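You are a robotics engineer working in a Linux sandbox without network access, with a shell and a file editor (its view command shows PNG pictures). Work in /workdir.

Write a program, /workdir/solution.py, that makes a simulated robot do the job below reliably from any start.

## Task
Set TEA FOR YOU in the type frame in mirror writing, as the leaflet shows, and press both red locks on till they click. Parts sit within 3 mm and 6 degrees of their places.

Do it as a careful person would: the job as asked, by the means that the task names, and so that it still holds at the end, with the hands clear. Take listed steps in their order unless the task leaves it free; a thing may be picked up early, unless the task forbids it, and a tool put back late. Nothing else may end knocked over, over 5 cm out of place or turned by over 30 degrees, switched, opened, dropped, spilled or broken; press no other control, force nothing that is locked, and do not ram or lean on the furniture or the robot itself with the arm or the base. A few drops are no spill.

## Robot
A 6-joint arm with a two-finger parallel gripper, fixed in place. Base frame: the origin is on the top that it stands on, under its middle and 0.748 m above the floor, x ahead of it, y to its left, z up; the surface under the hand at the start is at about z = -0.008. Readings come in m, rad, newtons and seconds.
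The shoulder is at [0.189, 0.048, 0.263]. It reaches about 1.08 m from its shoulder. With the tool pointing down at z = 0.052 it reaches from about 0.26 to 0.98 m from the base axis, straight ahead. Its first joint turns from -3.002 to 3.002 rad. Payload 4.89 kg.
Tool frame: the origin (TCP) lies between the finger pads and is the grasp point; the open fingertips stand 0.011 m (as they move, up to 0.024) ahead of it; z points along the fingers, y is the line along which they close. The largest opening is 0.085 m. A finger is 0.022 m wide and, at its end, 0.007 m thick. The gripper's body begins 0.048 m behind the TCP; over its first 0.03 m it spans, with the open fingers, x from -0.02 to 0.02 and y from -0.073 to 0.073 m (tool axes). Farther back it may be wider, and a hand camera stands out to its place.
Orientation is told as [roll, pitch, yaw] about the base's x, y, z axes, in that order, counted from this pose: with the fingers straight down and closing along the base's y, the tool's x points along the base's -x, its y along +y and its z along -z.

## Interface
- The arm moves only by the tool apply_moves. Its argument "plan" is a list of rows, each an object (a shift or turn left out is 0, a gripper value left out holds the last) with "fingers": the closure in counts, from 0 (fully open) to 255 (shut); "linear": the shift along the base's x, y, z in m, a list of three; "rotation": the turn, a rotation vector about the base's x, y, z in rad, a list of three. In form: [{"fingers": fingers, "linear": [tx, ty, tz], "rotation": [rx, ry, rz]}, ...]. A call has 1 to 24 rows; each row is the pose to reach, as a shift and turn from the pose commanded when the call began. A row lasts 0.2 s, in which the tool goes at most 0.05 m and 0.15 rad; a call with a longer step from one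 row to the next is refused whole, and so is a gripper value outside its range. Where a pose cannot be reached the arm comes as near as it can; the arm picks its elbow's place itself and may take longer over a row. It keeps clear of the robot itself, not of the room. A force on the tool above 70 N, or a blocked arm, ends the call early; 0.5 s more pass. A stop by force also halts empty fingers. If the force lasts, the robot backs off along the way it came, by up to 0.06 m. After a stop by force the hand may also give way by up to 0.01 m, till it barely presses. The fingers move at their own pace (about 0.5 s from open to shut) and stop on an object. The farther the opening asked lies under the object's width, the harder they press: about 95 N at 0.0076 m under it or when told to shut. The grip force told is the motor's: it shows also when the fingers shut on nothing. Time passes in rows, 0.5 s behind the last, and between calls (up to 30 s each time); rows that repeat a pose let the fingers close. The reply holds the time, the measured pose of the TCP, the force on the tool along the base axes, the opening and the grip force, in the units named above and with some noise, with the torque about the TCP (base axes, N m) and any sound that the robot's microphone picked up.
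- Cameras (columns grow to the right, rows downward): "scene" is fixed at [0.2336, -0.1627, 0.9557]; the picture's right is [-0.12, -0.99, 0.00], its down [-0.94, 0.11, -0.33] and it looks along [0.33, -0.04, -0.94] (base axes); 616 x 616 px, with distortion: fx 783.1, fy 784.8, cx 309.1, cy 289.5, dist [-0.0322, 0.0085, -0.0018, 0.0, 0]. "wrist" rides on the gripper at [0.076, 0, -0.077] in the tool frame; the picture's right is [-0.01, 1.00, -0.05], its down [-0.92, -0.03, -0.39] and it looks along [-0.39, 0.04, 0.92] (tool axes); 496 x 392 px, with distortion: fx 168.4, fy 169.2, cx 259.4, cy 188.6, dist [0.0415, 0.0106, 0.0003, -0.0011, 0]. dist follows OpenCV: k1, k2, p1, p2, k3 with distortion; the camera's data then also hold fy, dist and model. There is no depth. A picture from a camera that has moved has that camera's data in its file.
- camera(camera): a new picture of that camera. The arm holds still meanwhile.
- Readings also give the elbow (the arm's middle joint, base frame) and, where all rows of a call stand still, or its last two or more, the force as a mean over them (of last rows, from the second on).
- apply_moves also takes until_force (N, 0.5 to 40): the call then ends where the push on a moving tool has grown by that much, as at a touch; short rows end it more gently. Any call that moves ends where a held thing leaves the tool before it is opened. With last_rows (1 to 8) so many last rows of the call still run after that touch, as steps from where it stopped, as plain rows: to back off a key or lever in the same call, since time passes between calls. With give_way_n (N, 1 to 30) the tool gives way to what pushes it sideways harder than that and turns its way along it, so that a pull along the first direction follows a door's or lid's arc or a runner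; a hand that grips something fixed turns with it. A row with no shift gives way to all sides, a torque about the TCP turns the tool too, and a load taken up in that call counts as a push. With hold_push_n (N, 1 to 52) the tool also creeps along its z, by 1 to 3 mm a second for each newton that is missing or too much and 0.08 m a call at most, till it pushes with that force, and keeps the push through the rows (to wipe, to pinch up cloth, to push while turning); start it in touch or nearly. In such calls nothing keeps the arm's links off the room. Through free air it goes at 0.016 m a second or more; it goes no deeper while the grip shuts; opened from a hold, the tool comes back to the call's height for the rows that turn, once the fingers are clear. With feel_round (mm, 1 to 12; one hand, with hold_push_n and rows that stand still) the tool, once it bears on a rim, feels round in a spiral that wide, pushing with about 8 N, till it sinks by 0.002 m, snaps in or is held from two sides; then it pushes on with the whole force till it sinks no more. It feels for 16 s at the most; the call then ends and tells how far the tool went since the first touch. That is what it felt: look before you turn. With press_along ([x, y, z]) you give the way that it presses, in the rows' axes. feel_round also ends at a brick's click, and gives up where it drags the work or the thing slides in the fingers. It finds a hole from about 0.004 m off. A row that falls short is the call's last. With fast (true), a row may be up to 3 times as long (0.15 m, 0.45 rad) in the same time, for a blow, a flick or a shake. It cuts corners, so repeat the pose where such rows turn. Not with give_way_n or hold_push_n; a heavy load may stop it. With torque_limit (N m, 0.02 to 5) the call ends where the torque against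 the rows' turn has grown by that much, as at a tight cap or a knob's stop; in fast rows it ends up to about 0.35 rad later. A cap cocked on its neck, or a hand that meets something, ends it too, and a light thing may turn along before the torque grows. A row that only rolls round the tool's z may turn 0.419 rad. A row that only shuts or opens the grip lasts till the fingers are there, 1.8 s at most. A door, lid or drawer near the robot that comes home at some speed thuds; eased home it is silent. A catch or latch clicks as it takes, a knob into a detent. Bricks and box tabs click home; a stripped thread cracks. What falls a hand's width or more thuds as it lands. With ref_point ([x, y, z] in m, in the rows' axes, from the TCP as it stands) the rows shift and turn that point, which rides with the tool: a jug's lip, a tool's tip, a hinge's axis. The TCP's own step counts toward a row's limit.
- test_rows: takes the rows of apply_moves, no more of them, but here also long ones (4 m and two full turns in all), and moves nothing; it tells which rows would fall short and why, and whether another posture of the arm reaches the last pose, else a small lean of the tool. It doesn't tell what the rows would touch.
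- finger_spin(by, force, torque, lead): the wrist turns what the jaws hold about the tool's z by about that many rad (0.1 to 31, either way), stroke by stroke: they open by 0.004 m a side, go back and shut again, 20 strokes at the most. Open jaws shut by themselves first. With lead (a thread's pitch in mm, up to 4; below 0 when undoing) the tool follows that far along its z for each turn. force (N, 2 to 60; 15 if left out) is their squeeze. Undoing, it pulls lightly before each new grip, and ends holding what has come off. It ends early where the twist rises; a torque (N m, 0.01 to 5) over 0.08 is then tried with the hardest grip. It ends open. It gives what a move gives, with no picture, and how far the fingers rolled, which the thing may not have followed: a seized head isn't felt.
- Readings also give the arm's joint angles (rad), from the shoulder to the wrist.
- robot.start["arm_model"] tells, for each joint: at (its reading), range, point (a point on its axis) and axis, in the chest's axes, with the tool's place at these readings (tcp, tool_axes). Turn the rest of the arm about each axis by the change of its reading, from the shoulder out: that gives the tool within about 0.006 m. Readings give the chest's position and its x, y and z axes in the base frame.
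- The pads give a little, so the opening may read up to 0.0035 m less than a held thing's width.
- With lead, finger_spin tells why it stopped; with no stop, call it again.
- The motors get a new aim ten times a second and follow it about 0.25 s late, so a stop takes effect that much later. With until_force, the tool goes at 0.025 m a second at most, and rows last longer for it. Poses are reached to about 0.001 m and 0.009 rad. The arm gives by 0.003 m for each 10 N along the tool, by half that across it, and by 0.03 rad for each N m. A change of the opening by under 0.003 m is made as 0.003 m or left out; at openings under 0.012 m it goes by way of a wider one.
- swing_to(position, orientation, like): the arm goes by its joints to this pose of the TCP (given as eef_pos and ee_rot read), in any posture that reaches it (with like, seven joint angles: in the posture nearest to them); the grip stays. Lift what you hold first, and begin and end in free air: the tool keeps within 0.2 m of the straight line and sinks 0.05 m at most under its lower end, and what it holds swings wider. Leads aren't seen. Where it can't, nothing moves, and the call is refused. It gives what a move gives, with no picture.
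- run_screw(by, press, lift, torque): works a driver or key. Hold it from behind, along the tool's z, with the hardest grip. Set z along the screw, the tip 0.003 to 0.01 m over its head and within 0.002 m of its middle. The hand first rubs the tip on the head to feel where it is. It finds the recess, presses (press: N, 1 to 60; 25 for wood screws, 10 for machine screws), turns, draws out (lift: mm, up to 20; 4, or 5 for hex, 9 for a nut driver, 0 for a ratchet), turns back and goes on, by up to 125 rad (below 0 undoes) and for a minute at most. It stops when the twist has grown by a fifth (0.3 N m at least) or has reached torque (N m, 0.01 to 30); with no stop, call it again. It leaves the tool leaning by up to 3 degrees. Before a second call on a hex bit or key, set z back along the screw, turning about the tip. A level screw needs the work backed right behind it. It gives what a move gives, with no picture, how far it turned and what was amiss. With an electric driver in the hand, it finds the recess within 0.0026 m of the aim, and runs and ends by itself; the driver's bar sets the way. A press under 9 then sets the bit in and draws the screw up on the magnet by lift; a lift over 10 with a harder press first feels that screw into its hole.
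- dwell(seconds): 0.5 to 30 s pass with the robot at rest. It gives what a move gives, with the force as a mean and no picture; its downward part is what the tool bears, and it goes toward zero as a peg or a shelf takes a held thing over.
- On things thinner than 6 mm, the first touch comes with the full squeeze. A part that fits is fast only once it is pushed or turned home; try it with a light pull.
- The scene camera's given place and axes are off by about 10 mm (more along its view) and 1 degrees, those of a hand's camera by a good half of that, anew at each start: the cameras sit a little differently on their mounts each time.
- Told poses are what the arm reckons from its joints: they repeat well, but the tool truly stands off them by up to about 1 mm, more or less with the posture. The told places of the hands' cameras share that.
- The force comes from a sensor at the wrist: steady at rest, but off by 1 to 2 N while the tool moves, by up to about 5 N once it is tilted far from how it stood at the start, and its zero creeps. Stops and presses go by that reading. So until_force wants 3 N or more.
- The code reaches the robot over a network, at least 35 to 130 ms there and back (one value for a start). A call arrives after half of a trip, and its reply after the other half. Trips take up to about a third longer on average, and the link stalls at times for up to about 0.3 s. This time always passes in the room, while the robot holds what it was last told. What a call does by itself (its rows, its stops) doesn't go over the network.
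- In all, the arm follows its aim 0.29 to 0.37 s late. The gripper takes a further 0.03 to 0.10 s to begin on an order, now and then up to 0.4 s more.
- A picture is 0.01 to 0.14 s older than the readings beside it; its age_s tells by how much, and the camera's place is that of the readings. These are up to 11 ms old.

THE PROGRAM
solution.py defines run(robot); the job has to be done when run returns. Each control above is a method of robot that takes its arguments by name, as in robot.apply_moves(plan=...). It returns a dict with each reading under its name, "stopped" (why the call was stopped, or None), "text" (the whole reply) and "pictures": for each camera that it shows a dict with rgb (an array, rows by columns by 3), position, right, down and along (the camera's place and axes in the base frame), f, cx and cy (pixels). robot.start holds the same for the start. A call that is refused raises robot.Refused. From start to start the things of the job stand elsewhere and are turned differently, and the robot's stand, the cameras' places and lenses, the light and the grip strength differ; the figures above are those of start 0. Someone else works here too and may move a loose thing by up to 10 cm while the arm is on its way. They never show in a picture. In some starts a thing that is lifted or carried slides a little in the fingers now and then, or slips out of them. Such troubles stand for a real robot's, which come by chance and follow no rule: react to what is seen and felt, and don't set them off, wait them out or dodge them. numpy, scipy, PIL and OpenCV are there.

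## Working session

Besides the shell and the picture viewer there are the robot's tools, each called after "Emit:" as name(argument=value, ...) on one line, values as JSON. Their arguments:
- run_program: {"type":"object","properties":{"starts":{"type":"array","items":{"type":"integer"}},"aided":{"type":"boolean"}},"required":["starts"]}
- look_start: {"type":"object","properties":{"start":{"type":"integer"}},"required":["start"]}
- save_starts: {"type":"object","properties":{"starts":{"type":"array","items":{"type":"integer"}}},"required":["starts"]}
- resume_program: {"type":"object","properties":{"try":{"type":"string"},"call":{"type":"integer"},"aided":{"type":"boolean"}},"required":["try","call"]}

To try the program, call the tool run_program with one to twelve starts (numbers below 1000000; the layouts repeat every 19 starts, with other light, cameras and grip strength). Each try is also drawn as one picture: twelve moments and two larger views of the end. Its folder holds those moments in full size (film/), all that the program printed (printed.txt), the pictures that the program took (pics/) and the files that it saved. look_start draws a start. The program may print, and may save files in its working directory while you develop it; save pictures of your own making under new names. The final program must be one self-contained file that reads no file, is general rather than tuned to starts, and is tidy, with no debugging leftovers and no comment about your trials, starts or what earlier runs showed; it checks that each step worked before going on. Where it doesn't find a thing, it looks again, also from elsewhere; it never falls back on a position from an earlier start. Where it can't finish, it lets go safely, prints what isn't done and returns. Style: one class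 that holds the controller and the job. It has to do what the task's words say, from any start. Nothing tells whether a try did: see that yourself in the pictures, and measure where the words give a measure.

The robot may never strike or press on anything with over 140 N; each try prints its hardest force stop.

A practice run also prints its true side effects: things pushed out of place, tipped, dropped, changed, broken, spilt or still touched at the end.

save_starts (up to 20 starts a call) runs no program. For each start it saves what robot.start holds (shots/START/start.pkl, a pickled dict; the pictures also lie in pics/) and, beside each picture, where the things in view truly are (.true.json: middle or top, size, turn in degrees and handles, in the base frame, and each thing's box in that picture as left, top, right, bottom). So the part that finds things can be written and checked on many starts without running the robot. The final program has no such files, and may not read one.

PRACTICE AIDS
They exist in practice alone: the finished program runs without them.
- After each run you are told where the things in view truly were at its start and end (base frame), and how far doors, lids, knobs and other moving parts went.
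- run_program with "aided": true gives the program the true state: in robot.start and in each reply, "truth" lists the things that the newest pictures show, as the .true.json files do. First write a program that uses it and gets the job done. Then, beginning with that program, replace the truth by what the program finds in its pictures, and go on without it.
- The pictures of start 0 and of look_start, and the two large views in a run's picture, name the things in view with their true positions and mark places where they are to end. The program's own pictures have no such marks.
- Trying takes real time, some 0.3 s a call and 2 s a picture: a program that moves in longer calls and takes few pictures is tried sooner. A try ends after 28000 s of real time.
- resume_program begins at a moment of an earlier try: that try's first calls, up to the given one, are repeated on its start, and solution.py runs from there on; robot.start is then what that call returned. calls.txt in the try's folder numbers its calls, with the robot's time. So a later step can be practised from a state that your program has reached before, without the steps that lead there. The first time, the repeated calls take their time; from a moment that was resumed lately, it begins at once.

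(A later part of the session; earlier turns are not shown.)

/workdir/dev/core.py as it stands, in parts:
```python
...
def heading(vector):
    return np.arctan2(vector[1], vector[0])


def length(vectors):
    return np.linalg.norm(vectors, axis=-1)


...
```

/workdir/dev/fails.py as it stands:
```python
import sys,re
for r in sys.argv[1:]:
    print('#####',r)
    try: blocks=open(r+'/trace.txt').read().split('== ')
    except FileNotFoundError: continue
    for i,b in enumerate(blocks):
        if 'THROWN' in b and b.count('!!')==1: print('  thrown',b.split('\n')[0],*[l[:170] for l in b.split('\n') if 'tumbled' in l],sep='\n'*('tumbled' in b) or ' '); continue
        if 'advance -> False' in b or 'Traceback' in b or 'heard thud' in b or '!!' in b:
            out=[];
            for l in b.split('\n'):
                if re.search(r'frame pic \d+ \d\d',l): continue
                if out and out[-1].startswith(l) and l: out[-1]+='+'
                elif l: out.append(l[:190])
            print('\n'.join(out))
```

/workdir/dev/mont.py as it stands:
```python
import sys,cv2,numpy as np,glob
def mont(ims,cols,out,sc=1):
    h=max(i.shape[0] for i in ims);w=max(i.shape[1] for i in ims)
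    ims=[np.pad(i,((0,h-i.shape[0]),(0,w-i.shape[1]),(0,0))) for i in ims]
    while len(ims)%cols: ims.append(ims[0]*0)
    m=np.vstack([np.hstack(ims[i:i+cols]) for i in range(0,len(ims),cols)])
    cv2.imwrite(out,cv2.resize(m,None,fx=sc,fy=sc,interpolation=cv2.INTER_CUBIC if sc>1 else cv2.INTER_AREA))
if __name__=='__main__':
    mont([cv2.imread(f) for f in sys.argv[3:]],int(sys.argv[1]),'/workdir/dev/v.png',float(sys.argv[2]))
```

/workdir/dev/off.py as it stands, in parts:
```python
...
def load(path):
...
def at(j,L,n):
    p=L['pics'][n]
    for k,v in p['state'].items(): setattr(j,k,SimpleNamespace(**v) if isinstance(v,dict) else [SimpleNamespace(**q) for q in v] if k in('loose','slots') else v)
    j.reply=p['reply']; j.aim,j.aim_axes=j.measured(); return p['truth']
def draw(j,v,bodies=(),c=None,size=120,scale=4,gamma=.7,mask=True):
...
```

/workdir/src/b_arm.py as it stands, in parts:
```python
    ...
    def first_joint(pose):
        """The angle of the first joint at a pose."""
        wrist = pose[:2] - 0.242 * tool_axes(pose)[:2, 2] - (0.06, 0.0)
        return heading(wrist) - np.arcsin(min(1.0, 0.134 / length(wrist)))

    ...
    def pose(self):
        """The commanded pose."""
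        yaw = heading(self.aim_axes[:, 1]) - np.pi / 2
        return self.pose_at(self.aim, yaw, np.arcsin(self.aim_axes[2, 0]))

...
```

Emit:
run_program(starts=[10,0,1,2,8,9,13,14,16,18], aided=true)

```text
start 10: the program ran to its end; ended at 708 s after 572 calls; force stops 0; side effects: none; picture: runs/021_start10/film.png
truly, at the start (base frame, m): leaf block middle [0.511, -0.367, 0.014], turned -65.0 degrees; letter a block middle [0.22, -0.383, 0.014], turned 167.0 degrees; letter e block middle [0.533, -0.418, 0.014], turned 133.0 degrees; letter t block middle [0.249, -0.343, 0.014], turned -81.0 degrees; leaf block middle [0.491, -0.448, 0.014], turned 156.0 degrees; letter u block middle [0.431, -0.203, 0.003], turned -163.0 degrees; letter o block middle [0.606, -0.234, 0.003], turned 19.0 degrees; letter y block middle [0.553, -0.523, 0.014], turned 132.0 degrees; space block middle [0.459, -0.284, 0.012], turned 61.0 degrees; letter r block middle [0.087, -0.282, 0.014], turned -107.0 degrees; letter o block middle [0.073, -0.351, 0.014], turned -93.0 degrees; letter f block middle [0.178, -0.375, 0.014], turned 103.0 degrees; red lock middle [0.6, -0.385, 0.011], turned -176.0 degrees; red lock middle [0.325, -0.491, 0.011], turned -95.0 degrees; leaflet middle [0.328, -0.649, 0.124], turned 171.0 degrees; type frame middle [0.377, -0.361, 0.011], turned 172.0 degrees
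truly, at the end (base frame, m): leaf block middle [0.426, -0.39, 0.022], turned -9.0 degrees; letter a block middle [0.4, -0.386, 0.022], turned 171.0 degrees; letter e block middle [0.383, -0.384, 0.022], turned 172.0 degrees; letter t block middle [0.365, -0.382, 0.022], turned 172.0 degrees; leaf block middle [0.34, -0.378, 0.022], turned 172.0 degrees; letter u block middle [0.44, -0.348, 0.022], turned 172.0 degrees; letter o block middle [0.423, -0.346, 0.022], turned -8.0 degrees; letter y block middle [0.406, -0.343, 0.022], turned 172.0 degrees; space block middle [0.388, -0.341, 0.019], turned 172.0 degrees; letter r block middle [0.371, -0.339, 0.022], turned 172.0 degrees; letter o block middle [0.354, -0.336, 0.022], turned -8.0 degrees; letter f block middle [0.337, -0.334, 0.022], turned 171.0 degrees; red lock middle [0.32, -0.331, 0.021], turned 171.0 degrees; red lock middle [0.314, -0.374, 0.021], turned 172.0 degrees; type frame middle [0.378, -0.361, 0.011], turned 172.0 degrees; teal project board middle [0.375, -0.38, -0.003], turned 172.0 degrees
The type is set and both locks have clicked.
cpu 32 pics 75 tests 154 clicks 2 fails [] [] worst [1.4 1. ] bad [] (0)

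start 0: the program ran to its end; ended at 653 s after 515 calls; force stops 0; side effects: none; picture: runs/021_start0/film.png
truly, at the start (base frame, m): leaf block middle [0.709, -0.203, 0.016], turned 23.0 degrees; letter a block middle [0.674, -0.332, 0.016], turned 80.0 degrees; letter e block middle [0.441, -0.243, 0.016], turned 24.0 degrees; letter t block middle [0.459, -0.005, 0.016], turned 63.0 degrees; leaf block middle [0.5, -0.043, 0.016], turned 139.0 degrees; letter u block middle [0.449, -0.066, 0.016], turned 152.0 degrees; letter o block middle [0.334, -0.131, 0.016], turned 148.0 degrees; letter y block middle [0.689, -0.366, 0.016], turned -166.0 degrees; space block middle [0.658, -0.455, 0.013], turned 73.0 degrees; letter r block middle [0.338, -0.233, 0.004], turned -17.0 degrees; letter o block middle [0.579, -0.335, 0.016], turned 180.0 degrees; letter f block middle [0.74, -0.338, 0.016], turned 140.0 degrees; red lock middle [0.404, -0.015, 0.012], turned -38.0 degrees; red lock middle [0.528, 0.017, 0.012], turned 28.0 degrees; letter p block middle [0.592, -0.421, 0.016], turned -45.0 degrees; type frame middle [0.532, -0.208, 0.012], turned -53.0 degrees
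truly, at the end (base frame, m): leaf block middle [0.571, -0.224, 0.023], turned -53.0 degrees; letter a block middle [0.534, -0.175, 0.023], turned -53.0 degrees; letter e block middle [0.545, -0.189, 0.023], turned -53.0 degrees; letter t block middle [0.555, -0.203, 0.023], turned -53.0 degrees; leaf block middle [0.518, -0.154, 0.023], turned 127.0 degrees; letter u block middle [0.479, -0.172, 0.023], turned -53.0 degrees; letter o block middle [0.489, -0.187, 0.023], turned 127.0 degrees; letter y block middle [0.499, -0.201, 0.023], turned -53.0 degrees; space block middle [0.51, -0.214, 0.021], turned 127.0 degrees; letter r block middle [0.52, -0.228, 0.023], turned -53.0 degrees; letter o block middle [0.531, -0.242, 0.023], turned 127.0 degrees; letter f block middle [0.542, -0.256, 0.023], turned -53.0 degrees; red lock middle [0.552, -0.27, 0.022], turned 127.0 degrees; red lock middle [0.587, -0.244, 0.022], turned -53.0 degrees; type frame middle [0.533, -0.208, 0.012], turned -53.0 degrees; teal project board middle [0.548, -0.196, -0.002], turned -53.0 degrees
The type is set and both locks have clicked.
cpu 31 pics 75 tests 114 clicks 2 fails [] [] worst [1.3 0. ] bad [] (0)

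start 1: the program ran to its end; ended at 604 s after 489 calls; force stops 1, the hardest at 70 N; side effects: none; picture: runs/021_start1/film.png
truly, at the start (base frame, m): leaf block middle [0.487, -0.415, 0.018], turned 6.0 degrees; letter a block middle [0.182, -0.476, 0.006], turned 143.0 degrees; letter e block middle [0.259, -0.753, 0.018], turned 132.0 degrees; letter t block middle [0.327, -0.109, 0.006], turned -74.0 degrees; leaf block middle [0.423, -0.203, 0.018], turned 153.0 degrees; letter u block middle [0.233, -0.686, 0.018], turned 92.0 degrees; letter o block middle [0.178, -0.562, 0.006], turned 117.0 degrees; letter y block middle [0.3, -0.285, 0.018], turned -27.0 degrees; space block middle [0.44, -0.286, 0.015], turned -178.0 degrees; letter r block middle [0.38, -0.734, 0.018], turned -155.0 degrees; letter o block middle [0.425, -0.337, 0.018], turned -62.0 degrees; letter f block middle [0.407, -0.595, 0.018], turned 68.0 degrees; red lock middle [0.419, -0.416, 0.014], turned -120.0 degrees; red lock middle [0.463, -0.334, 0.014], turned 173.0 degrees; letter p block middle [0.275, -0.644, 0.018], turned -75.0 degrees; type frame middle [0.331, -0.436, 0.014], turned -83.0 degrees
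truly, at the end (base frame, m): leaf block middle [0.357, -0.469, 0.026], turned -83.0 degrees; letter a block middle [0.349, -0.408, 0.026], turned -83.0 degrees; letter e block middle [0.352, -0.425, 0.026], turned -83.0 degrees; letter t block middle [0.354, -0.443, 0.026], turned -83.0 degrees; leaf block middle [0.346, -0.382, 0.026], turned 97.0 degrees; letter u block middle [0.301, -0.378, 0.026], turned -83.0 degrees; letter o block middle [0.313, -0.465, 0.026], turned 97.0 degrees; letter y block middle [0.306, -0.413, 0.026], turned -83.0 degrees; space block middle [0.308, -0.43, 0.023], turned 97.0 degrees; letter r block middle [0.31, -0.448, 0.026], turned -83.0 degrees; letter o block middle [0.304, -0.395, 0.026], turned 97.0 degrees; letter f block middle [0.314, -0.483, 0.026], turned -83.0 degrees; red lock middle [0.36, -0.495, 0.024], turned -83.0 degrees; red lock middle [0.317, -0.501, 0.024], turned -83.0 degrees; type frame middle [0.331, -0.436, 0.014], turned -83.0 degrees; teal project board middle [0.35, -0.434, 0.0], turned -83.0 degrees
The type is set and both locks have clicked.
cpu 30 pics 72 tests 107 clicks 2 fails [] [] worst [0.9 0. ] bad [] (0)

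start 2: the program ran to its end; ended at 1016 s after 917 calls; force stops 0; side effects: none; picture: runs/021_start2/film.png
truly, at the start (base frame, m): leaf block middle [0.208, -0.778, 0.02], turned 14.0 degrees; letter a block middle [0.001, -0.815, 0.02], turned 48.0 degrees; letter e block middle [0.076, -0.509, 0.02], turned -36.0 degrees; letter t block middle [0.08, -0.857, 0.02], turned -70.0 degrees; leaf block middle [0.261, -0.745, 0.02], turned 73.0 degrees; letter u block middle [-0.034, -0.637, 0.009], turned -119.0 degrees; letter o block middle [0.247, -0.275, 0.02], turned 142.0 degrees; letter y block middle [0.289, -0.546, 0.02], turned 174.0 degrees; space block middle [0.159, -0.679, 0.017], turned -12.0 degrees; letter r block middle [0.09, -0.737, 0.02], turned 32.0 degrees; letter o block middle [0.183, -0.356, 0.02], turned 176.0 degrees; letter f block middle [0.095, -0.475, 0.02], turned -117.0 degrees; red lock middle [0.338, -0.473, 0.016], turned 128.0 degrees; red lock middle [0.295, -0.449, 0.016], turned -139.0 degrees
truly, at the end (base frame, m): leaf block middle [0.168, -0.603, 0.028], turned 76.0 degrees; letter a block middle [0.183, -0.544, 0.028], turned -104.0 degrees; letter e block middle [0.179, -0.561, 0.028], turned -104.0 degrees; letter t block middle [0.175, -0.578, 0.028], turned -104.0 degrees; leaf block middle [0.19, -0.519, 0.028], turned 76.0 degrees; letter u block middle [0.15, -0.499, 0.028], turned -104.0 degrees; letter o block middle [0.129, -0.584, 0.028], turned 76.0 degrees; letter y block middle [0.142, -0.533, 0.028], turned -104.0 degrees; space block middle [0.137, -0.55, 0.025], turned -104.0 degrees; letter r block middle [0.134, -0.567, 0.028], turned -104.0 degrees; letter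 o block middle [0.146, -0.516, 0.028], turned 76.0 degrees; letter f block middle [0.125, -0.601, 0.028], turned -104.0 degrees; red lock middle [0.12, -0.619, 0.027], turned -104.0 degrees; red lock middle [0.163, -0.629, 0.027], turned 76.0 degrees; type frame middle [0.156, -0.564, 0.016], turned -104.0 degrees; teal project board middle [0.175, -0.567, 0.003], turned -104.0 degrees
The type is set and both locks have clicked.
cpu 108 pics 141 tests 279 clicks 2 fails ['E', 'E', 'T', 'R'] ['drop', 'drop'] worst [1.5 0. ] bad [] (0)

start 8: the program ran to its end; ended at 680 s after 540 calls; force stops 0; side effects: none; picture: runs/021_start8/film.png
truly, at the start (base frame, m): leaf block middle [0.344, -0.444, 0.021], turned 68.0 degrees; letter a block middle [0.317, -0.538, 0.021], turned 82.0 degrees; letter e block middle [0.084, -0.392, 0.021], turned -12.0 degrees; letter t block middle [0.132, -0.416, 0.021], turned -128.0 degrees; leaf block middle [0.335, -0.581, 0.021], turned -35.0 degrees; letter u block middle [0.216, -0.714, 0.021], turned 76.0 degrees; letter o block middle [0.116, -0.524, 0.021], turned -82.0 degrees; letter y block middle [0.285, -0.251, 0.021], turned -84.0 degrees; space block middle [0.265, -0.366, 0.018], turned 118.0 degrees; letter r block middle [0.071, -0.76, 0.021], turned 83.0 degrees; letter o block middle [0.296, -0.419, 0.021], turned -84.0 degrees; letter f block middle [0.292, -0.714, 0.021], turned 6.0 degrees; red lock middle [0.334, -0.635, 0.017], turned -9.0 degrees; red lock middle [0.299, -0.664, 0.017], turned 169.0 degrees; leaflet middle [0.486, -0.548, 0.13], turned -99.0 degrees
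truly, at the end (base frame, m): leaf block middle [0.23, -0.455, 0.028], turned 80.0 degrees; letter a block middle [0.226, -0.481, 0.028], turned -100.0 degrees; letter e block middle [0.223, -0.498, 0.028], turned -100.0 degrees; letter t block middle [0.219, -0.516, 0.028], turned -99.0 degrees; leaf block middle [0.215, -0.543, 0.028], turned -99.0 degrees; letter u block middle [0.188, -0.439, 0.028], turned -100.0 degrees; letter o block middle [0.186, -0.456, 0.028], turned -100.0 degrees; letter y block middle [0.182, -0.474, 0.028], turned -100.0 degrees; space block middle [0.179, -0.491, 0.026], turned 81.0 degrees; letter r block middle [0.176, -0.508, 0.028], turned -99.0 degrees; letter o block middle [0.174, -0.526, 0.028], turned -100.0 degrees; letter f block middle [0.171, -0.543, 0.028], turned -100.0 degrees; red lock middle [0.211, -0.569, 0.027], turned -100.0 degrees; red lock middle [0.167, -0.562, 0.027], turned 80.0 degrees; type frame middle [0.2, -0.504, 0.017], turned -100.0 degrees; teal project board middle [0.22, -0.506, 0.003], turned -99.0 degrees
The type is set and both locks have clicked.
cpu 32 pics 77 tests 123 clicks 2 fails [] [] worst [1.8 1. ] bad [] (0)

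start 9: the program ran to its end; ended at 750 s after 625 calls; force stops 0; side effects: none; picture: runs/021_start9/film.png
truly, at the start (base frame, m): leaf block middle [0.415, -0.618, 0.013], turned -124.0 degrees; letter a block middle [0.176, -0.324, 0.001], turned 103.0 degrees; letter e block middle [0.257, -0.408, 0.013], turned -179.0 degrees; letter t block middle [0.562, -0.457, 0.013], turned 162.0 degrees; leaf block middle [0.357, -0.26, 0.013], turned 5.0 degrees; letter u block middle [0.264, -0.644, 0.001], turned 91.0 degrees; letter o block middle [0.525, -0.621, 0.013], turned -80.0 degrees; letter y block middle [0.504, -0.332, 0.013], turned 108.0 degrees; space block middle [0.288, -0.433, 0.01], turned 123.0 degrees; letter r block middle [0.488, -0.592, 0.013], turned -125.0 degrees; letter o block middle [0.451, -0.31, 0.013], turned 151.0 degrees; letter f block middle [0.387, -0.151, 0.013], turned -135.0 degrees; red lock middle [0.502, -0.264, 0.009], turned 132.0 degrees; red lock middle [0.525, -0.551, 0.009], turned -119.0 degrees; leaflet middle [0.66, -0.329, 0.123], turned -77.0 degrees
truly, at the end (base frame, m): leaf block middle [0.407, -0.424, 0.02], turned -77.0 degrees; letter a block middle [0.394, -0.365, 0.02], turned -77.0 degrees; letter e block middle [0.397, -0.382, 0.02], turned -77.0 degrees; letter t block middle [0.401, -0.399, 0.02], turned -77.0 degrees; leaf block middle [0.388, -0.34, 0.02], turned -77.0 degrees; letter u block middle [0.344, -0.341, 0.02], turned -77.0 degrees; letter o block middle [0.364, -0.425, 0.02], turned -77.0 degrees; letter y block middle [0.352, -0.375, 0.02], turned -77.0 degrees; space block middle [0.356, -0.391, 0.017], turned 103.0 degrees; letter r block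 middle [0.36, -0.408, 0.02], turned -77.0 degrees; letter o block middle [0.348, -0.358, 0.02], turned 103.0 degrees; letter f block middle [0.368, -0.441, 0.02], turned -77.0 degrees; red lock middle [0.372, -0.459, 0.019], turned -77.0 degrees; red lock middle [0.414, -0.449, 0.019], turned 103.0 degrees; type frame middle [0.379, -0.395, 0.009], turned -77.0 degrees; teal project board middle [0.398, -0.39, -0.004], turned -77.0 degrees
The type is set and both locks have clicked.
cpu 46 pics 88 tests 183 clicks 2 fails ['lock'] [] worst [1.4 0. ] bad [] (0)

start 13: the program ran to its end; ended at 748 s after 628 calls; force stops 0; side effects: none; picture: runs/021_start13/film.png
truly, at the start (base frame, m): leaf block middle [0.349, -0.571, 0.018], turned -134.0 degrees; letter a block middle [0.034, -0.445, 0.006], turned 149.0 degrees; letter e block middle [0.074, -0.54, 0.018], turned -56.0 degrees; letter t block middle [0.201, -0.752, 0.018], turned 74.0 degrees; leaf block middle [0.274, -0.727, 0.018], turned 90.0 degrees; letter u block middle [0.274, -0.246, 0.018], turned 65.0 degrees; letter o block middle [0.346, -0.4, 0.018], turned 13.0 degrees; letter y block middle [0.311, -0.46, 0.018], turned 41.0 degrees; space block middle [0.362, -0.477, 0.015], turned 51.0 degrees; letter r block middle [0.26, -0.398, 0.018], turned 145.0 degrees; letter o block middle [0.265, -0.582, 0.018], turned -77.0 degrees; letter f block middle [0.144, -0.68, 0.018], turned -50.0 degrees; red lock middle [0.053, -0.63, 0.014], turned 102.0 degrees; red lock middle [0.222, -0.809, 0.014], turned 176.0 degrees; letter l block middle [0.172, -0.268, 0.018], turned -102.0 degrees
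truly, at the end (base frame, m): leaf block middle [0.227, -0.501, 0.025], turned -101.0 degrees; letter a block middle [0.221, -0.526, 0.025], turned -102.0 degrees; letter e block middle [0.218, -0.542, 0.025], turned -102.0 degrees; letter t block middle [0.215, -0.559, 0.025], turned -102.0 degrees; leaf block middle [0.209, -0.584, 0.025], turned 78.0 degrees; letter u block middle [0.187, -0.483, 0.025], turned -101.0 degrees; letter o block middle [0.17, -0.567, 0.025], turned -102.0 degrees; letter y block middle [0.18, -0.516, 0.025], turned -101.0 degrees; space block middle [0.177, -0.533, 0.022], turned 79.0 degrees; letter r block middle [0.173, -0.55, 0.025], turned -102.0 degrees; letter o block middle [0.183, -0.5, 0.025], turned -101.0 degrees; letter f block middle [0.166, -0.584, 0.025], turned -102.0 degrees; red lock middle [0.205, -0.609, 0.024], turned -102.0 degrees; red lock middle [0.163, -0.601, 0.024], turned 78.0 degrees; type frame middle [0.196, -0.546, 0.014], turned -102.0 degrees; teal project board middle [0.215, -0.55, 0.0], turned -102.0 degrees
The type is set and both locks have clicked.
cpu 31 pics 78 tests 184 clicks 2 fails [] [] worst [1.1 1. ] bad [] (0)

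start 14: the program ran to its end; ended at 710 s after 539 calls; force stops 0; side effects: none; picture: runs/021_start14/film.png
truly, at the start (base frame, m): leaf block middle [0.483, -0.536, 0.017], turned -97.0 degrees; letter a block middle [0.17, -0.451, 0.005], turned -57.0 degrees; letter e block middle [0.477, -0.264, 0.017], turned 32.0 degrees; letter t block middle [0.424, -0.499, 0.017], turned -33.0 degrees; leaf block middle [0.419, -0.303, 0.017], turned 133.0 degrees; letter u block middle [0.428, -0.194, 0.017], turned 38.0 degrees; letter o block middle [0.144, -0.355, 0.005], turned 93.0 degrees; letter y block middle [0.379, -0.546, 0.017], turned 84.0 degrees; space block middle [0.448, -0.409, 0.014], turned -78.0 degrees; letter r block middle [0.364, -0.281, 0.017], turned -170.0 degrees; letter o block middle [0.247, -0.723, 0.017], turned 79.0 degrees; letter f block middle [0.361, -0.685, 0.017], turned -56.0 degrees; red lock middle [0.285, -0.693, 0.013], turned -116.0 degrees; red lock middle [0.324, -0.561, 0.013], turned -46.0 degrees
truly, at the end (base frame, m): leaf block middle [0.344, -0.464, 0.024], turned -87.0 degrees; letter a block middle [0.34, -0.404, 0.024], turned -87.0 degrees; letter e block middle [0.342, -0.421, 0.024], turned -87.0 degrees; letter t block middle [0.343, -0.438, 0.024], turned -87.0 degrees; leaf block middle [0.339, -0.379, 0.024], turned 93.0 degrees; letter u block middle [0.296, -0.373, 0.024], turned -86.0 degrees; letter o block middle [0.297, -0.39, 0.024], turned 94.0 degrees; letter y block middle [0.298, -0.407, 0.024], turned -86.0 degrees; space block middle [0.299, -0.424, 0.022], turned -86.0 degrees; letter r block middle [0.3, -0.441, 0.024], turned -86.0 degrees; letter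 o block middle [0.301, -0.457, 0.024], turned 94.0 degrees; letter f block middle [0.302, -0.474, 0.024], turned -86.0 degrees; red lock middle [0.303, -0.493, 0.023], turned 93.0 degrees; red lock middle [0.346, -0.49, 0.023], turned 94.0 degrees; type frame middle [0.321, -0.431, 0.013], turned -86.0 degrees; teal project board middle [0.343, -0.431, 0.0], turned -88.0 degrees
The type is set and both locks have clicked.
cpu 45 pics 80 tests 126 clicks 2 fails ['leaf'] ['drop'] worst [1.3 1. ] bad [] (0)

start 16: the program ran to its end; ended at 636 s after 514 calls; force stops 0; side effects: none; picture: runs/021_start16/film.png
truly, at the start (base frame, m): leaf block middle [0.552, -0.389, 0.021], turned 28.0 degrees; letter a block middle [0.247, -0.443, 0.009], turned 147.0 degrees; letter e block middle [0.475, -0.275, 0.021], turned 9.0 degrees; letter t block middle [0.589, -0.502, 0.021], turned -17.0 degrees; leaf block middle [0.395, -0.264, 0.021], turned 116.0 degrees; letter u block middle [0.505, -0.477, 0.021], turned 149.0 degrees; letter o block middle [0.338, -0.503, 0.021], turned 128.0 degrees; letter y block middle [0.459, -0.622, 0.021], turned 46.0 degrees; space block middle [0.293, -0.321, 0.018], turned -149.0 degrees; letter r block middle [0.274, -0.395, 0.021], turned 102.0 degrees; letter o block middle [0.343, -0.163, 0.021], turned -11.0 degrees; letter f block middle [0.356, -0.27, 0.021], turned -166.0 degrees; red lock middle [0.438, -0.517, 0.017], turned 76.0 degrees; red lock middle [0.419, -0.598, 0.017], turned -45.0 degrees; type frame middle [0.402, -0.399, 0.017], turned -77.0 degrees; teal project board middle [0.421, -0.394, 0.004], turned -77.0 degrees
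truly, at the end (base frame, m): leaf block middle [0.432, -0.428, 0.029], turned -76.0 degrees; letter a block middle [0.417, -0.368, 0.029], turned -76.0 degrees; letter e block middle [0.421, -0.385, 0.029], turned -76.0 degrees; letter t block middle [0.425, -0.403, 0.029], turned -76.0 degrees; leaf block middle [0.41, -0.342, 0.029], turned 104.0 degrees; letter u block middle [0.366, -0.344, 0.029], turned -76.0 degrees; letter o block middle [0.37, -0.361, 0.029], turned 104.0 degrees; letter y block middle [0.375, -0.378, 0.029], turned -76.0 degrees; space block middle [0.379, -0.395, 0.026], turned -76.0 degrees; letter r block middle [0.382, -0.412, 0.029], turned -76.0 degrees; letter o block middle [0.387, -0.429, 0.029], turned -76.0 degrees; letter f block middle [0.391, -0.446, 0.029], turned -76.0 degrees; red lock middle [0.396, -0.464, 0.028], turned -76.0 degrees; red lock middle [0.438, -0.453, 0.028], turned -76.0 degrees; type frame middle [0.402, -0.398, 0.017], turned -76.0 degrees; teal project board middle [0.421, -0.394, 0.004], turned -77.0 degrees
The type is set and both locks have clicked.
cpu 31 pics 76 tests 117 clicks 2 fails [] [] worst [1.5 0. ] bad [] (0)

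start 18: the program ran to its end; ended at 700 s after 574 calls; force stops 0; side effects: none; picture: runs/021_start18/film.png
truly, at the start (base frame, m): leaf block middle [0.31, -0.681, 0.022], turned 18.0 degrees; letter a block middle [0.146, -0.471, 0.022], turned -35.0 degrees; letter e block middle [0.414, -0.617, 0.022], turned -150.0 degrees; letter t block middle [0.311, -0.177, 0.022], turned 142.0 degrees; leaf block middle [0.345, -0.551, 0.022], turned -13.0 degrees; letter o block middle [0.4, -0.304, 0.022], turned -175.0 degrees; letter y block middle [0.345, -0.741, 0.022], turned -71.0 degrees; space block middle [0.383, -0.678, 0.019], turned -146.0 degrees; letter r block middle [0.101, -0.701, 0.01], turned -156.0 degrees; letter o block middle [0.177, -0.323, 0.022], turned -51.0 degrees; letter f block middle [0.416, -0.4, 0.022], turned 99.0 degrees; red lock middle [0.27, -0.616, 0.018], turned -143.0 degrees; red lock middle [0.371, -0.381, 0.018], turned 172.0 degrees; leaflet middle [0.55, -0.463, 0.131], turned -89.0 degrees
truly, at the end (base frame, m): leaf block middle [0.275, -0.538, 0.029], turned 90.0 degrees; letter a block middle [0.275, -0.476, 0.029], turned -90.0 degrees; letter e block middle [0.275, -0.494, 0.029], turned -89.0 degrees; letter t block middle [0.275, -0.511, 0.029], turned -89.0 degrees; leaf block middle [0.274, -0.45, 0.029], turned -90.0 degrees; letter u block middle [0.231, -0.441, 0.029], turned -90.0 degrees; letter o block middle [0.231, -0.528, 0.029], turned 91.0 degrees; letter y block middle [0.231, -0.476, 0.029], turned -90.0 degrees; space block middle [0.232, -0.494, 0.026], turned -89.0 degrees; letter r block middle [0.232, -0.511, 0.029], turned -89.0 degrees; letter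 o block middle [0.231, -0.458, 0.029], turned -90.0 degrees; letter f block middle [0.232, -0.545, 0.029], turned -89.0 degrees; red lock middle [0.275, -0.563, 0.028], turned 90.0 degrees; red lock middle [0.232, -0.563, 0.028], turned 91.0 degrees; type frame middle [0.253, -0.502, 0.018], turned -89.0 degrees; teal project board middle [0.273, -0.501, 0.004], turned -89.0 degrees
The type is set and both locks have clicked.
cpu 31 pics 81 tests 135 clicks 2 fails [] [] worst [1.6 1. ] bad [] (0)
```

```bash
cd /workdir && grep -B8 -A3 'passed its limit' runs/021_start1/trace.txt | cut -c1-260; python3 dev/fails.py runs/021_start2 runs/021_start9 runs/021_start14 | cut -c1-260
```

```text
   choose pic 23 -> [E [ 259.7 -753.6   17.5] yaw-228 up[-0.0, -0.0, 1.0] f0.85 m0.96 s2.53] 
     confirm pic 24 -> fit 0.89 moved [-0.4  0.2  0. ] TRUE letter e block off [ 0.5 -0.1  0.5] dyaw -1 tilt 0
     frame pic 25 1 fit 0.93 moved [0. 0.] 0.1 true off [-0.2 -0.1]
     inhand TRUE letter e block off [-0.5 -0.2  0.9] dyaw -1 tilt 0
     lower True [0.1 0.2 0. ]
== t188.6 call 142 advance <T>
   choose pic 26 -> [T [ 326.3 -109.8    5.9] yaw-70 up[0.0, 0.0, 1.0] f0.59 m0.91 s2.21] 
     confirm pic 27 -> fit 0.96 moved [0.5 1.1 0. ] TRUE letter t block off [0.3 0.2 0.1] dyaw -1 tilt 0
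      STOP 199.8 {} stopped in row 2: the force on the tool passed its limit at 70 N (the readings are from after the stop); the c | heard None F [0.1, 0.0, -0.3] gap 0.0236
     frame pic 28 1 fit 0.94 moved [-0.  -0.1] -0.0 true off [-0.2  0. ]
     inhand TRUE letter t block off [-0.7 -0.1  1.3] dyaw 0 tilt 0
     lower True [-0.1  0.1 -1. ]
##### runs/021_start2
t176.9 call 141 advance <E>
   choose pic 27 -> [E [  75.1 -508.6   18.8] yaw-36 up[0.0, 0.0, 1.0] f0.94 m0.95 s2.85] 
     confirm pic 28 -> fit 0.97 moved [ 0.6 -0.1  0. ] TRUE letter e block off [ 0.5 -0.1  1.2] dyaw 0 tilt 0
   pick -> False
   advance -> False
  STOCK pic 38 Y:2.9 leaf:2.9 O:2.9 O:2.8 P:2.8 E:2.8 R:2.7 L:2.7 F:2.7 T:2.6 lock~:1.8 lock~:1.8 space:1.7 ?letter~:1.4 missing {}
t221.8 call 195 advance <E>
   choose pic 38 -> [E [  75.2 -508.6   18.8] yaw-36 up[0.0, 0.0, 1.0] f0.94 m0.94 s2.79] 
     confirm pic 39 -> !! None TRUE letter f block off [-3.9 38.7  1.2] dyaw -81 tilt 0
     confirm pic 43 -> !! None TRUE letter f block off [-3.9 38.7  1.2] dyaw -81 tilt 0
   pick -> False
   advance -> False
  STOCK pic 61 leaf:2.9 O:2.9 Y:2.8 L:2.8 E:2.8 O:2.8 T:2.8 P:2.7 F:2.7 R:2.7 lock~:1.8 lock~:1.8 space:1.7 ?letter~:1.5 missing {}
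t398.4 call 356 advance <T>
   choose pic 65 -> [T [  79.8 -856.6   18.8] yaw-70 up[0.0, 0.0, 1.0] f0.90 m0.97 s2.76] 
     confirm pic 66 -> fit 0.99 moved [ 0.1 -0.   0. ] TRUE letter t block off [ 0.4 -0.1  1.2] dyaw 0 tilt 0
      STOP 410.6 {} stopped in row 6: the held thing left the tool; the commanded pose is now the measured one | heard None F [0.1, -0.5, 0.4] gap 0.0163
   travel -> False [ 174.  -580.4   80.3 -104.1    0. ]
   hover -> None
   insert -> False
   advance -> False
  STOCK pic 76 Y:2.9 leaf:2.9 T:2.9 O:2.9 O:2.8 F:2.8 P:2.8 R:2.7 L:2.7 lock~:1.8 lock~:1.8 space:1.7 ?letter~:1.5 missing {}
t706.5 call 643 advance <R>
   choose pic 102 -> [R [  89.3 -736.4   18.8] yaw31 up[0.0, 0.0, 1.0] f0.87 m0.94 s2.69] 
     confirm pic 103 -> fit 0.81 moved [-0.1  0.3  0. ] TRUE letter r block off [ 0.1 -1.2  1.2] dyaw 1 tilt 0
      STOP 720.3 {} stopped in row 7: the held thing left the tool; the commanded pose is now the measured one | heard None F [0.0, 0.0, 0.8] gap 0.0144
   travel -> False [ 132.1 -569.5   80.1 -104.     0. ]
   hover -> None
   insert -> False
   advance -> False
  STOCK pic 113 O:2.9 P:2.8 R:2.8 F:2.8 L:2.6 lock~:1.8 lock~:1.8 missing {}
##### runs/021_start9
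t579.1 call 432 advance <lock>
   inspect pic 67 -> [lock [ 501.5 -264.7    8.8] yaw-230 up[-1.0, -0.0, -0.0] f0.86 m1.00 s1.71] TRUE red lock off [-0.2 -0.9  0.2] dyaw 2 tilt 90
   choose pic 67 -> [lock [ 501.5 -264.7    8.8] yaw-230 up[-1.0, -0.0, -0.0] f0.86 m1.00 s1.71] 
   plan_move tests 60 None
   advance -> False
      STOP 597.7 {} row 1 (row 1: joint 6 at its end (1 is at the shoulder); short by 0.04 m and 0.035 rad) | heard None F [-0.9, -0.4, 0.8] gap 0.0848
  STOCK pic 77 L:2.7 P:2.7 lock~:1.8 missing {}
##### runs/021_start14
t246.6 call 180 advance <leaf>
   choose pic 30 -> [leaf [ 482.9 -536.1   15.7] yaw83 up[0.0, 0.0, 1.0] f0.89 m0.93 s2.66] 
   plan_move tests 4 ('pick', '[ 482.9 -536.1   35.1   -7.5    0. ]', 'put', '[ 420.2 -626.7   35.2  -56.2    0. ]')
     confirm pic 31 -> fit 1.00 moved [-0.1 -0.2  0. ] TRUE leaf block off [ 0.4 -0.1  1.3] dyaw 1 tilt 0
      STOP 261.0 {} stopped in row 8: the held thing left the tool; the commanded pose is now the measured one | heard None F [-0.3, 0.5, -0.1] gap 0.0277
   travel -> False [ 420.2 -626.7   65.2  -56.2    0. ]
   put_down -> False
   advance -> False
  STOCK pic 41 leaf:2.8 U:2.8 Y:2.7 F:2.6 L:2.6 O:2.6 R:2.6 P:2.6 O:2.4 lock~:1.9 lock~:1.9 space:1.7 missing {}
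```

```bash
cd /workdir && cat > dev/e26.py <<'E'
from off import *
j,V,T,L=load('runs/021_start1'); T=at(j,L,27); p=[p for p in j.loose if p.name=='T'][0]
print((p.centre-j.board.centre)@j.board.axes, j.board.size/2, j.board_z, [t for t in T if 'board' in t['name']], j.board.centre, np.degrees(heading(j.board.axes[:,0])))
a=draw(j,V[27],[p],None,scale=2)
j,V,T,L=load('runs/021_start2'); T=at(j,L,28); p=[p for p in j.loose if p.name=='E'][0]
print([(t['name'],t['centre'],t['yaw']) for t in T if length(t['centre']-p.centre)<.1]); print([(q.name,q.centre) for q in j.loose if length(q.centre-p.centre)<.1])
b=draw(j,V[28],j.loose,None,scale=2)
cv2.imwrite('dev/v.png',np.hstack([a,b]))
j,V,T,L=load('runs/021_start9')
for n in range(64,70):
    at(j,L,n); P=j.pose(); print(n,L['pics'][n]['why'][-5:],P[:3],np.degrees(P[3:]),np.degrees(j.first_joint(P)))
print(L['start']['arm_model'])
E
python3 dev/e26.py; sed -n 141,156p runs/021_start2/calls.txt; grep STOCK runs/021_start2/trace.txt | head -1;  sed -n 428,447p runs/021_start9/calls.txt
```

```text
[-0.3245  0.0165 -0.0009] [0.313 0.151 0.   ] 0.0067129757067041365 [{'name': 'teal project board', 'centre': [0.35, -0.433, 0.0], 'size': [0.628, 0.303, 0.012], 'yaw': -83.0, 'tilt': 0, 'foot_top_z': [-0.005, 0.006]}] [ 0.3491 -0.4339  0.0067] -83.05141883539241
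[('letter e block', [0.076, -0.509, 0.02], -36.0), ('letter f block', [0.095, -0.475, 0.02], -117.0), ('type frame', [0.156, -0.563, 0.016], -104.0)]
[('E', array([ 0.0751, -0.5086,  0.0188])), ('F', array([ 0.0945, -0.4742,  0.0188]))]
64 ['run', 'finish', 'advance', 'insert', 'look'] [ 0.4141 -0.4544  0.087 ] [-76.7763  -0.1719] -65.50792061819855
65 ['finish', 'advance', 'press', 'hover', 'look'] [ 0.4132 -0.4539  0.083 ] [-76.7763  -0.1719] -65.57065531518322
66 ['inspect', 'look_round', 'look_at', 'look_from', 'look'] [ 0.4992 -0.2614  0.0644] [-50.225  -17.1887] -45.238386871560465
67 ['inspect', 'look_round', 'look_at', 'look_from', 'look'] [ 0.5054 -0.2666  0.0663] [129.1803 -16.7877] -46.46965278444606
68 ['finish', 'recover', 'survey', 'look_from', 'look'] [ 0.4052 -0.1601  0.1331] [-76.8342  -0.2865] -45.398754766264005
69 ['finish', 'recover', 'survey', 'look_from', 'look'] [ 0.4343 -0.2875  0.1331] [-76.8342  -0.2865] -53.96239421765942
{'at': [-0.43406, 0.18745, 0.0, 1.68861, 1.87553, 1.57115, -0.43354], 'range': [[-2.96706, 2.96706], [-1.65806, 1.95477], [0.0, 0.0], [0.03491, 2.86234], [-1.15192, 4.76475], [-2.96706, 2.96706], [-3.05433, 3.05433]], 'point': [[0.06, 0.0, 0.0], [0.118, 0.1252, 0.0], [0.118, 0.1252, 0.0], [0.1348, -0.0269, 0.4176], [0.474, -0.1842, 0.2998], [0.5274, -0.0689, 0.2998], [0.6181, -0.111, 0.1997]], 'axis': [[0.0, 0.0, 1.0], [0.4205, 0.9073, 0.0], [0.0, 0.0, 0.0], [0.4205, 0.9073, 0.0], [-0.4205, -0.9073, 0.0], [-0.9073, 0.4205, 0.0005], [-0.0006, -0.0002, -1.0]], 'slides': [False, False, False, False, False, False, False], 'tcp': [0.618, -0.111, 0.0577], 'tool_axes': [[-1.0, 0.0005, 0.0006], [0.0005, 1.0, -0.0002], [-0.0006, -0.0002, -1.0]]}
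141 177.0 s camera
142 177.0 s test_rows
143 177.1 s test_rows
144 177.1 s test_rows
145 180.6 s apply_moves
146 181.5 s apply_moves
147 181.5 s camera
148 182.4 s apply_moves
149 184.6 s apply_moves
150 185.9 s apply_moves
151 187.0 s apply_moves
152 187.0 s test_rows
153 190.3 s apply_moves
154 191.2 s apply_moves
155 191.2 s camera
156 191.2 s test_rows
  STOCK pic 17 leaf:2.9 Y:2.9 E:2.9 O:2.8 leaf:2.8 O:2.8 P:2.8 A:2.8 F:2.8 R:2.7 L:2.7 T:2.5 lock~:1.8 lock~:1.8 space:1.8 ?letter~:1.5 missing {}
428 571.2 s apply_moves
429 573.2 s apply_moves
430 575.1 s apply_moves
431 577.1 s apply_moves
432 579.1 s apply_moves
433 579.2 s test_rows
434 581.3 s apply_moves
435 582.3 s apply_moves
436 582.4 s camera
437 582.5 s test_rows
438 588.0 s apply_moves
439 589.3 s apply_moves
440 590.5 s apply_moves
441 590.5 s camera
442 591.4 s test_rows
443 591.4 s test_rows
444 591.5 s test_rows
445 591.6 s test_rows
446 591.7 s test_rows
447 591.8 s test_rows
```

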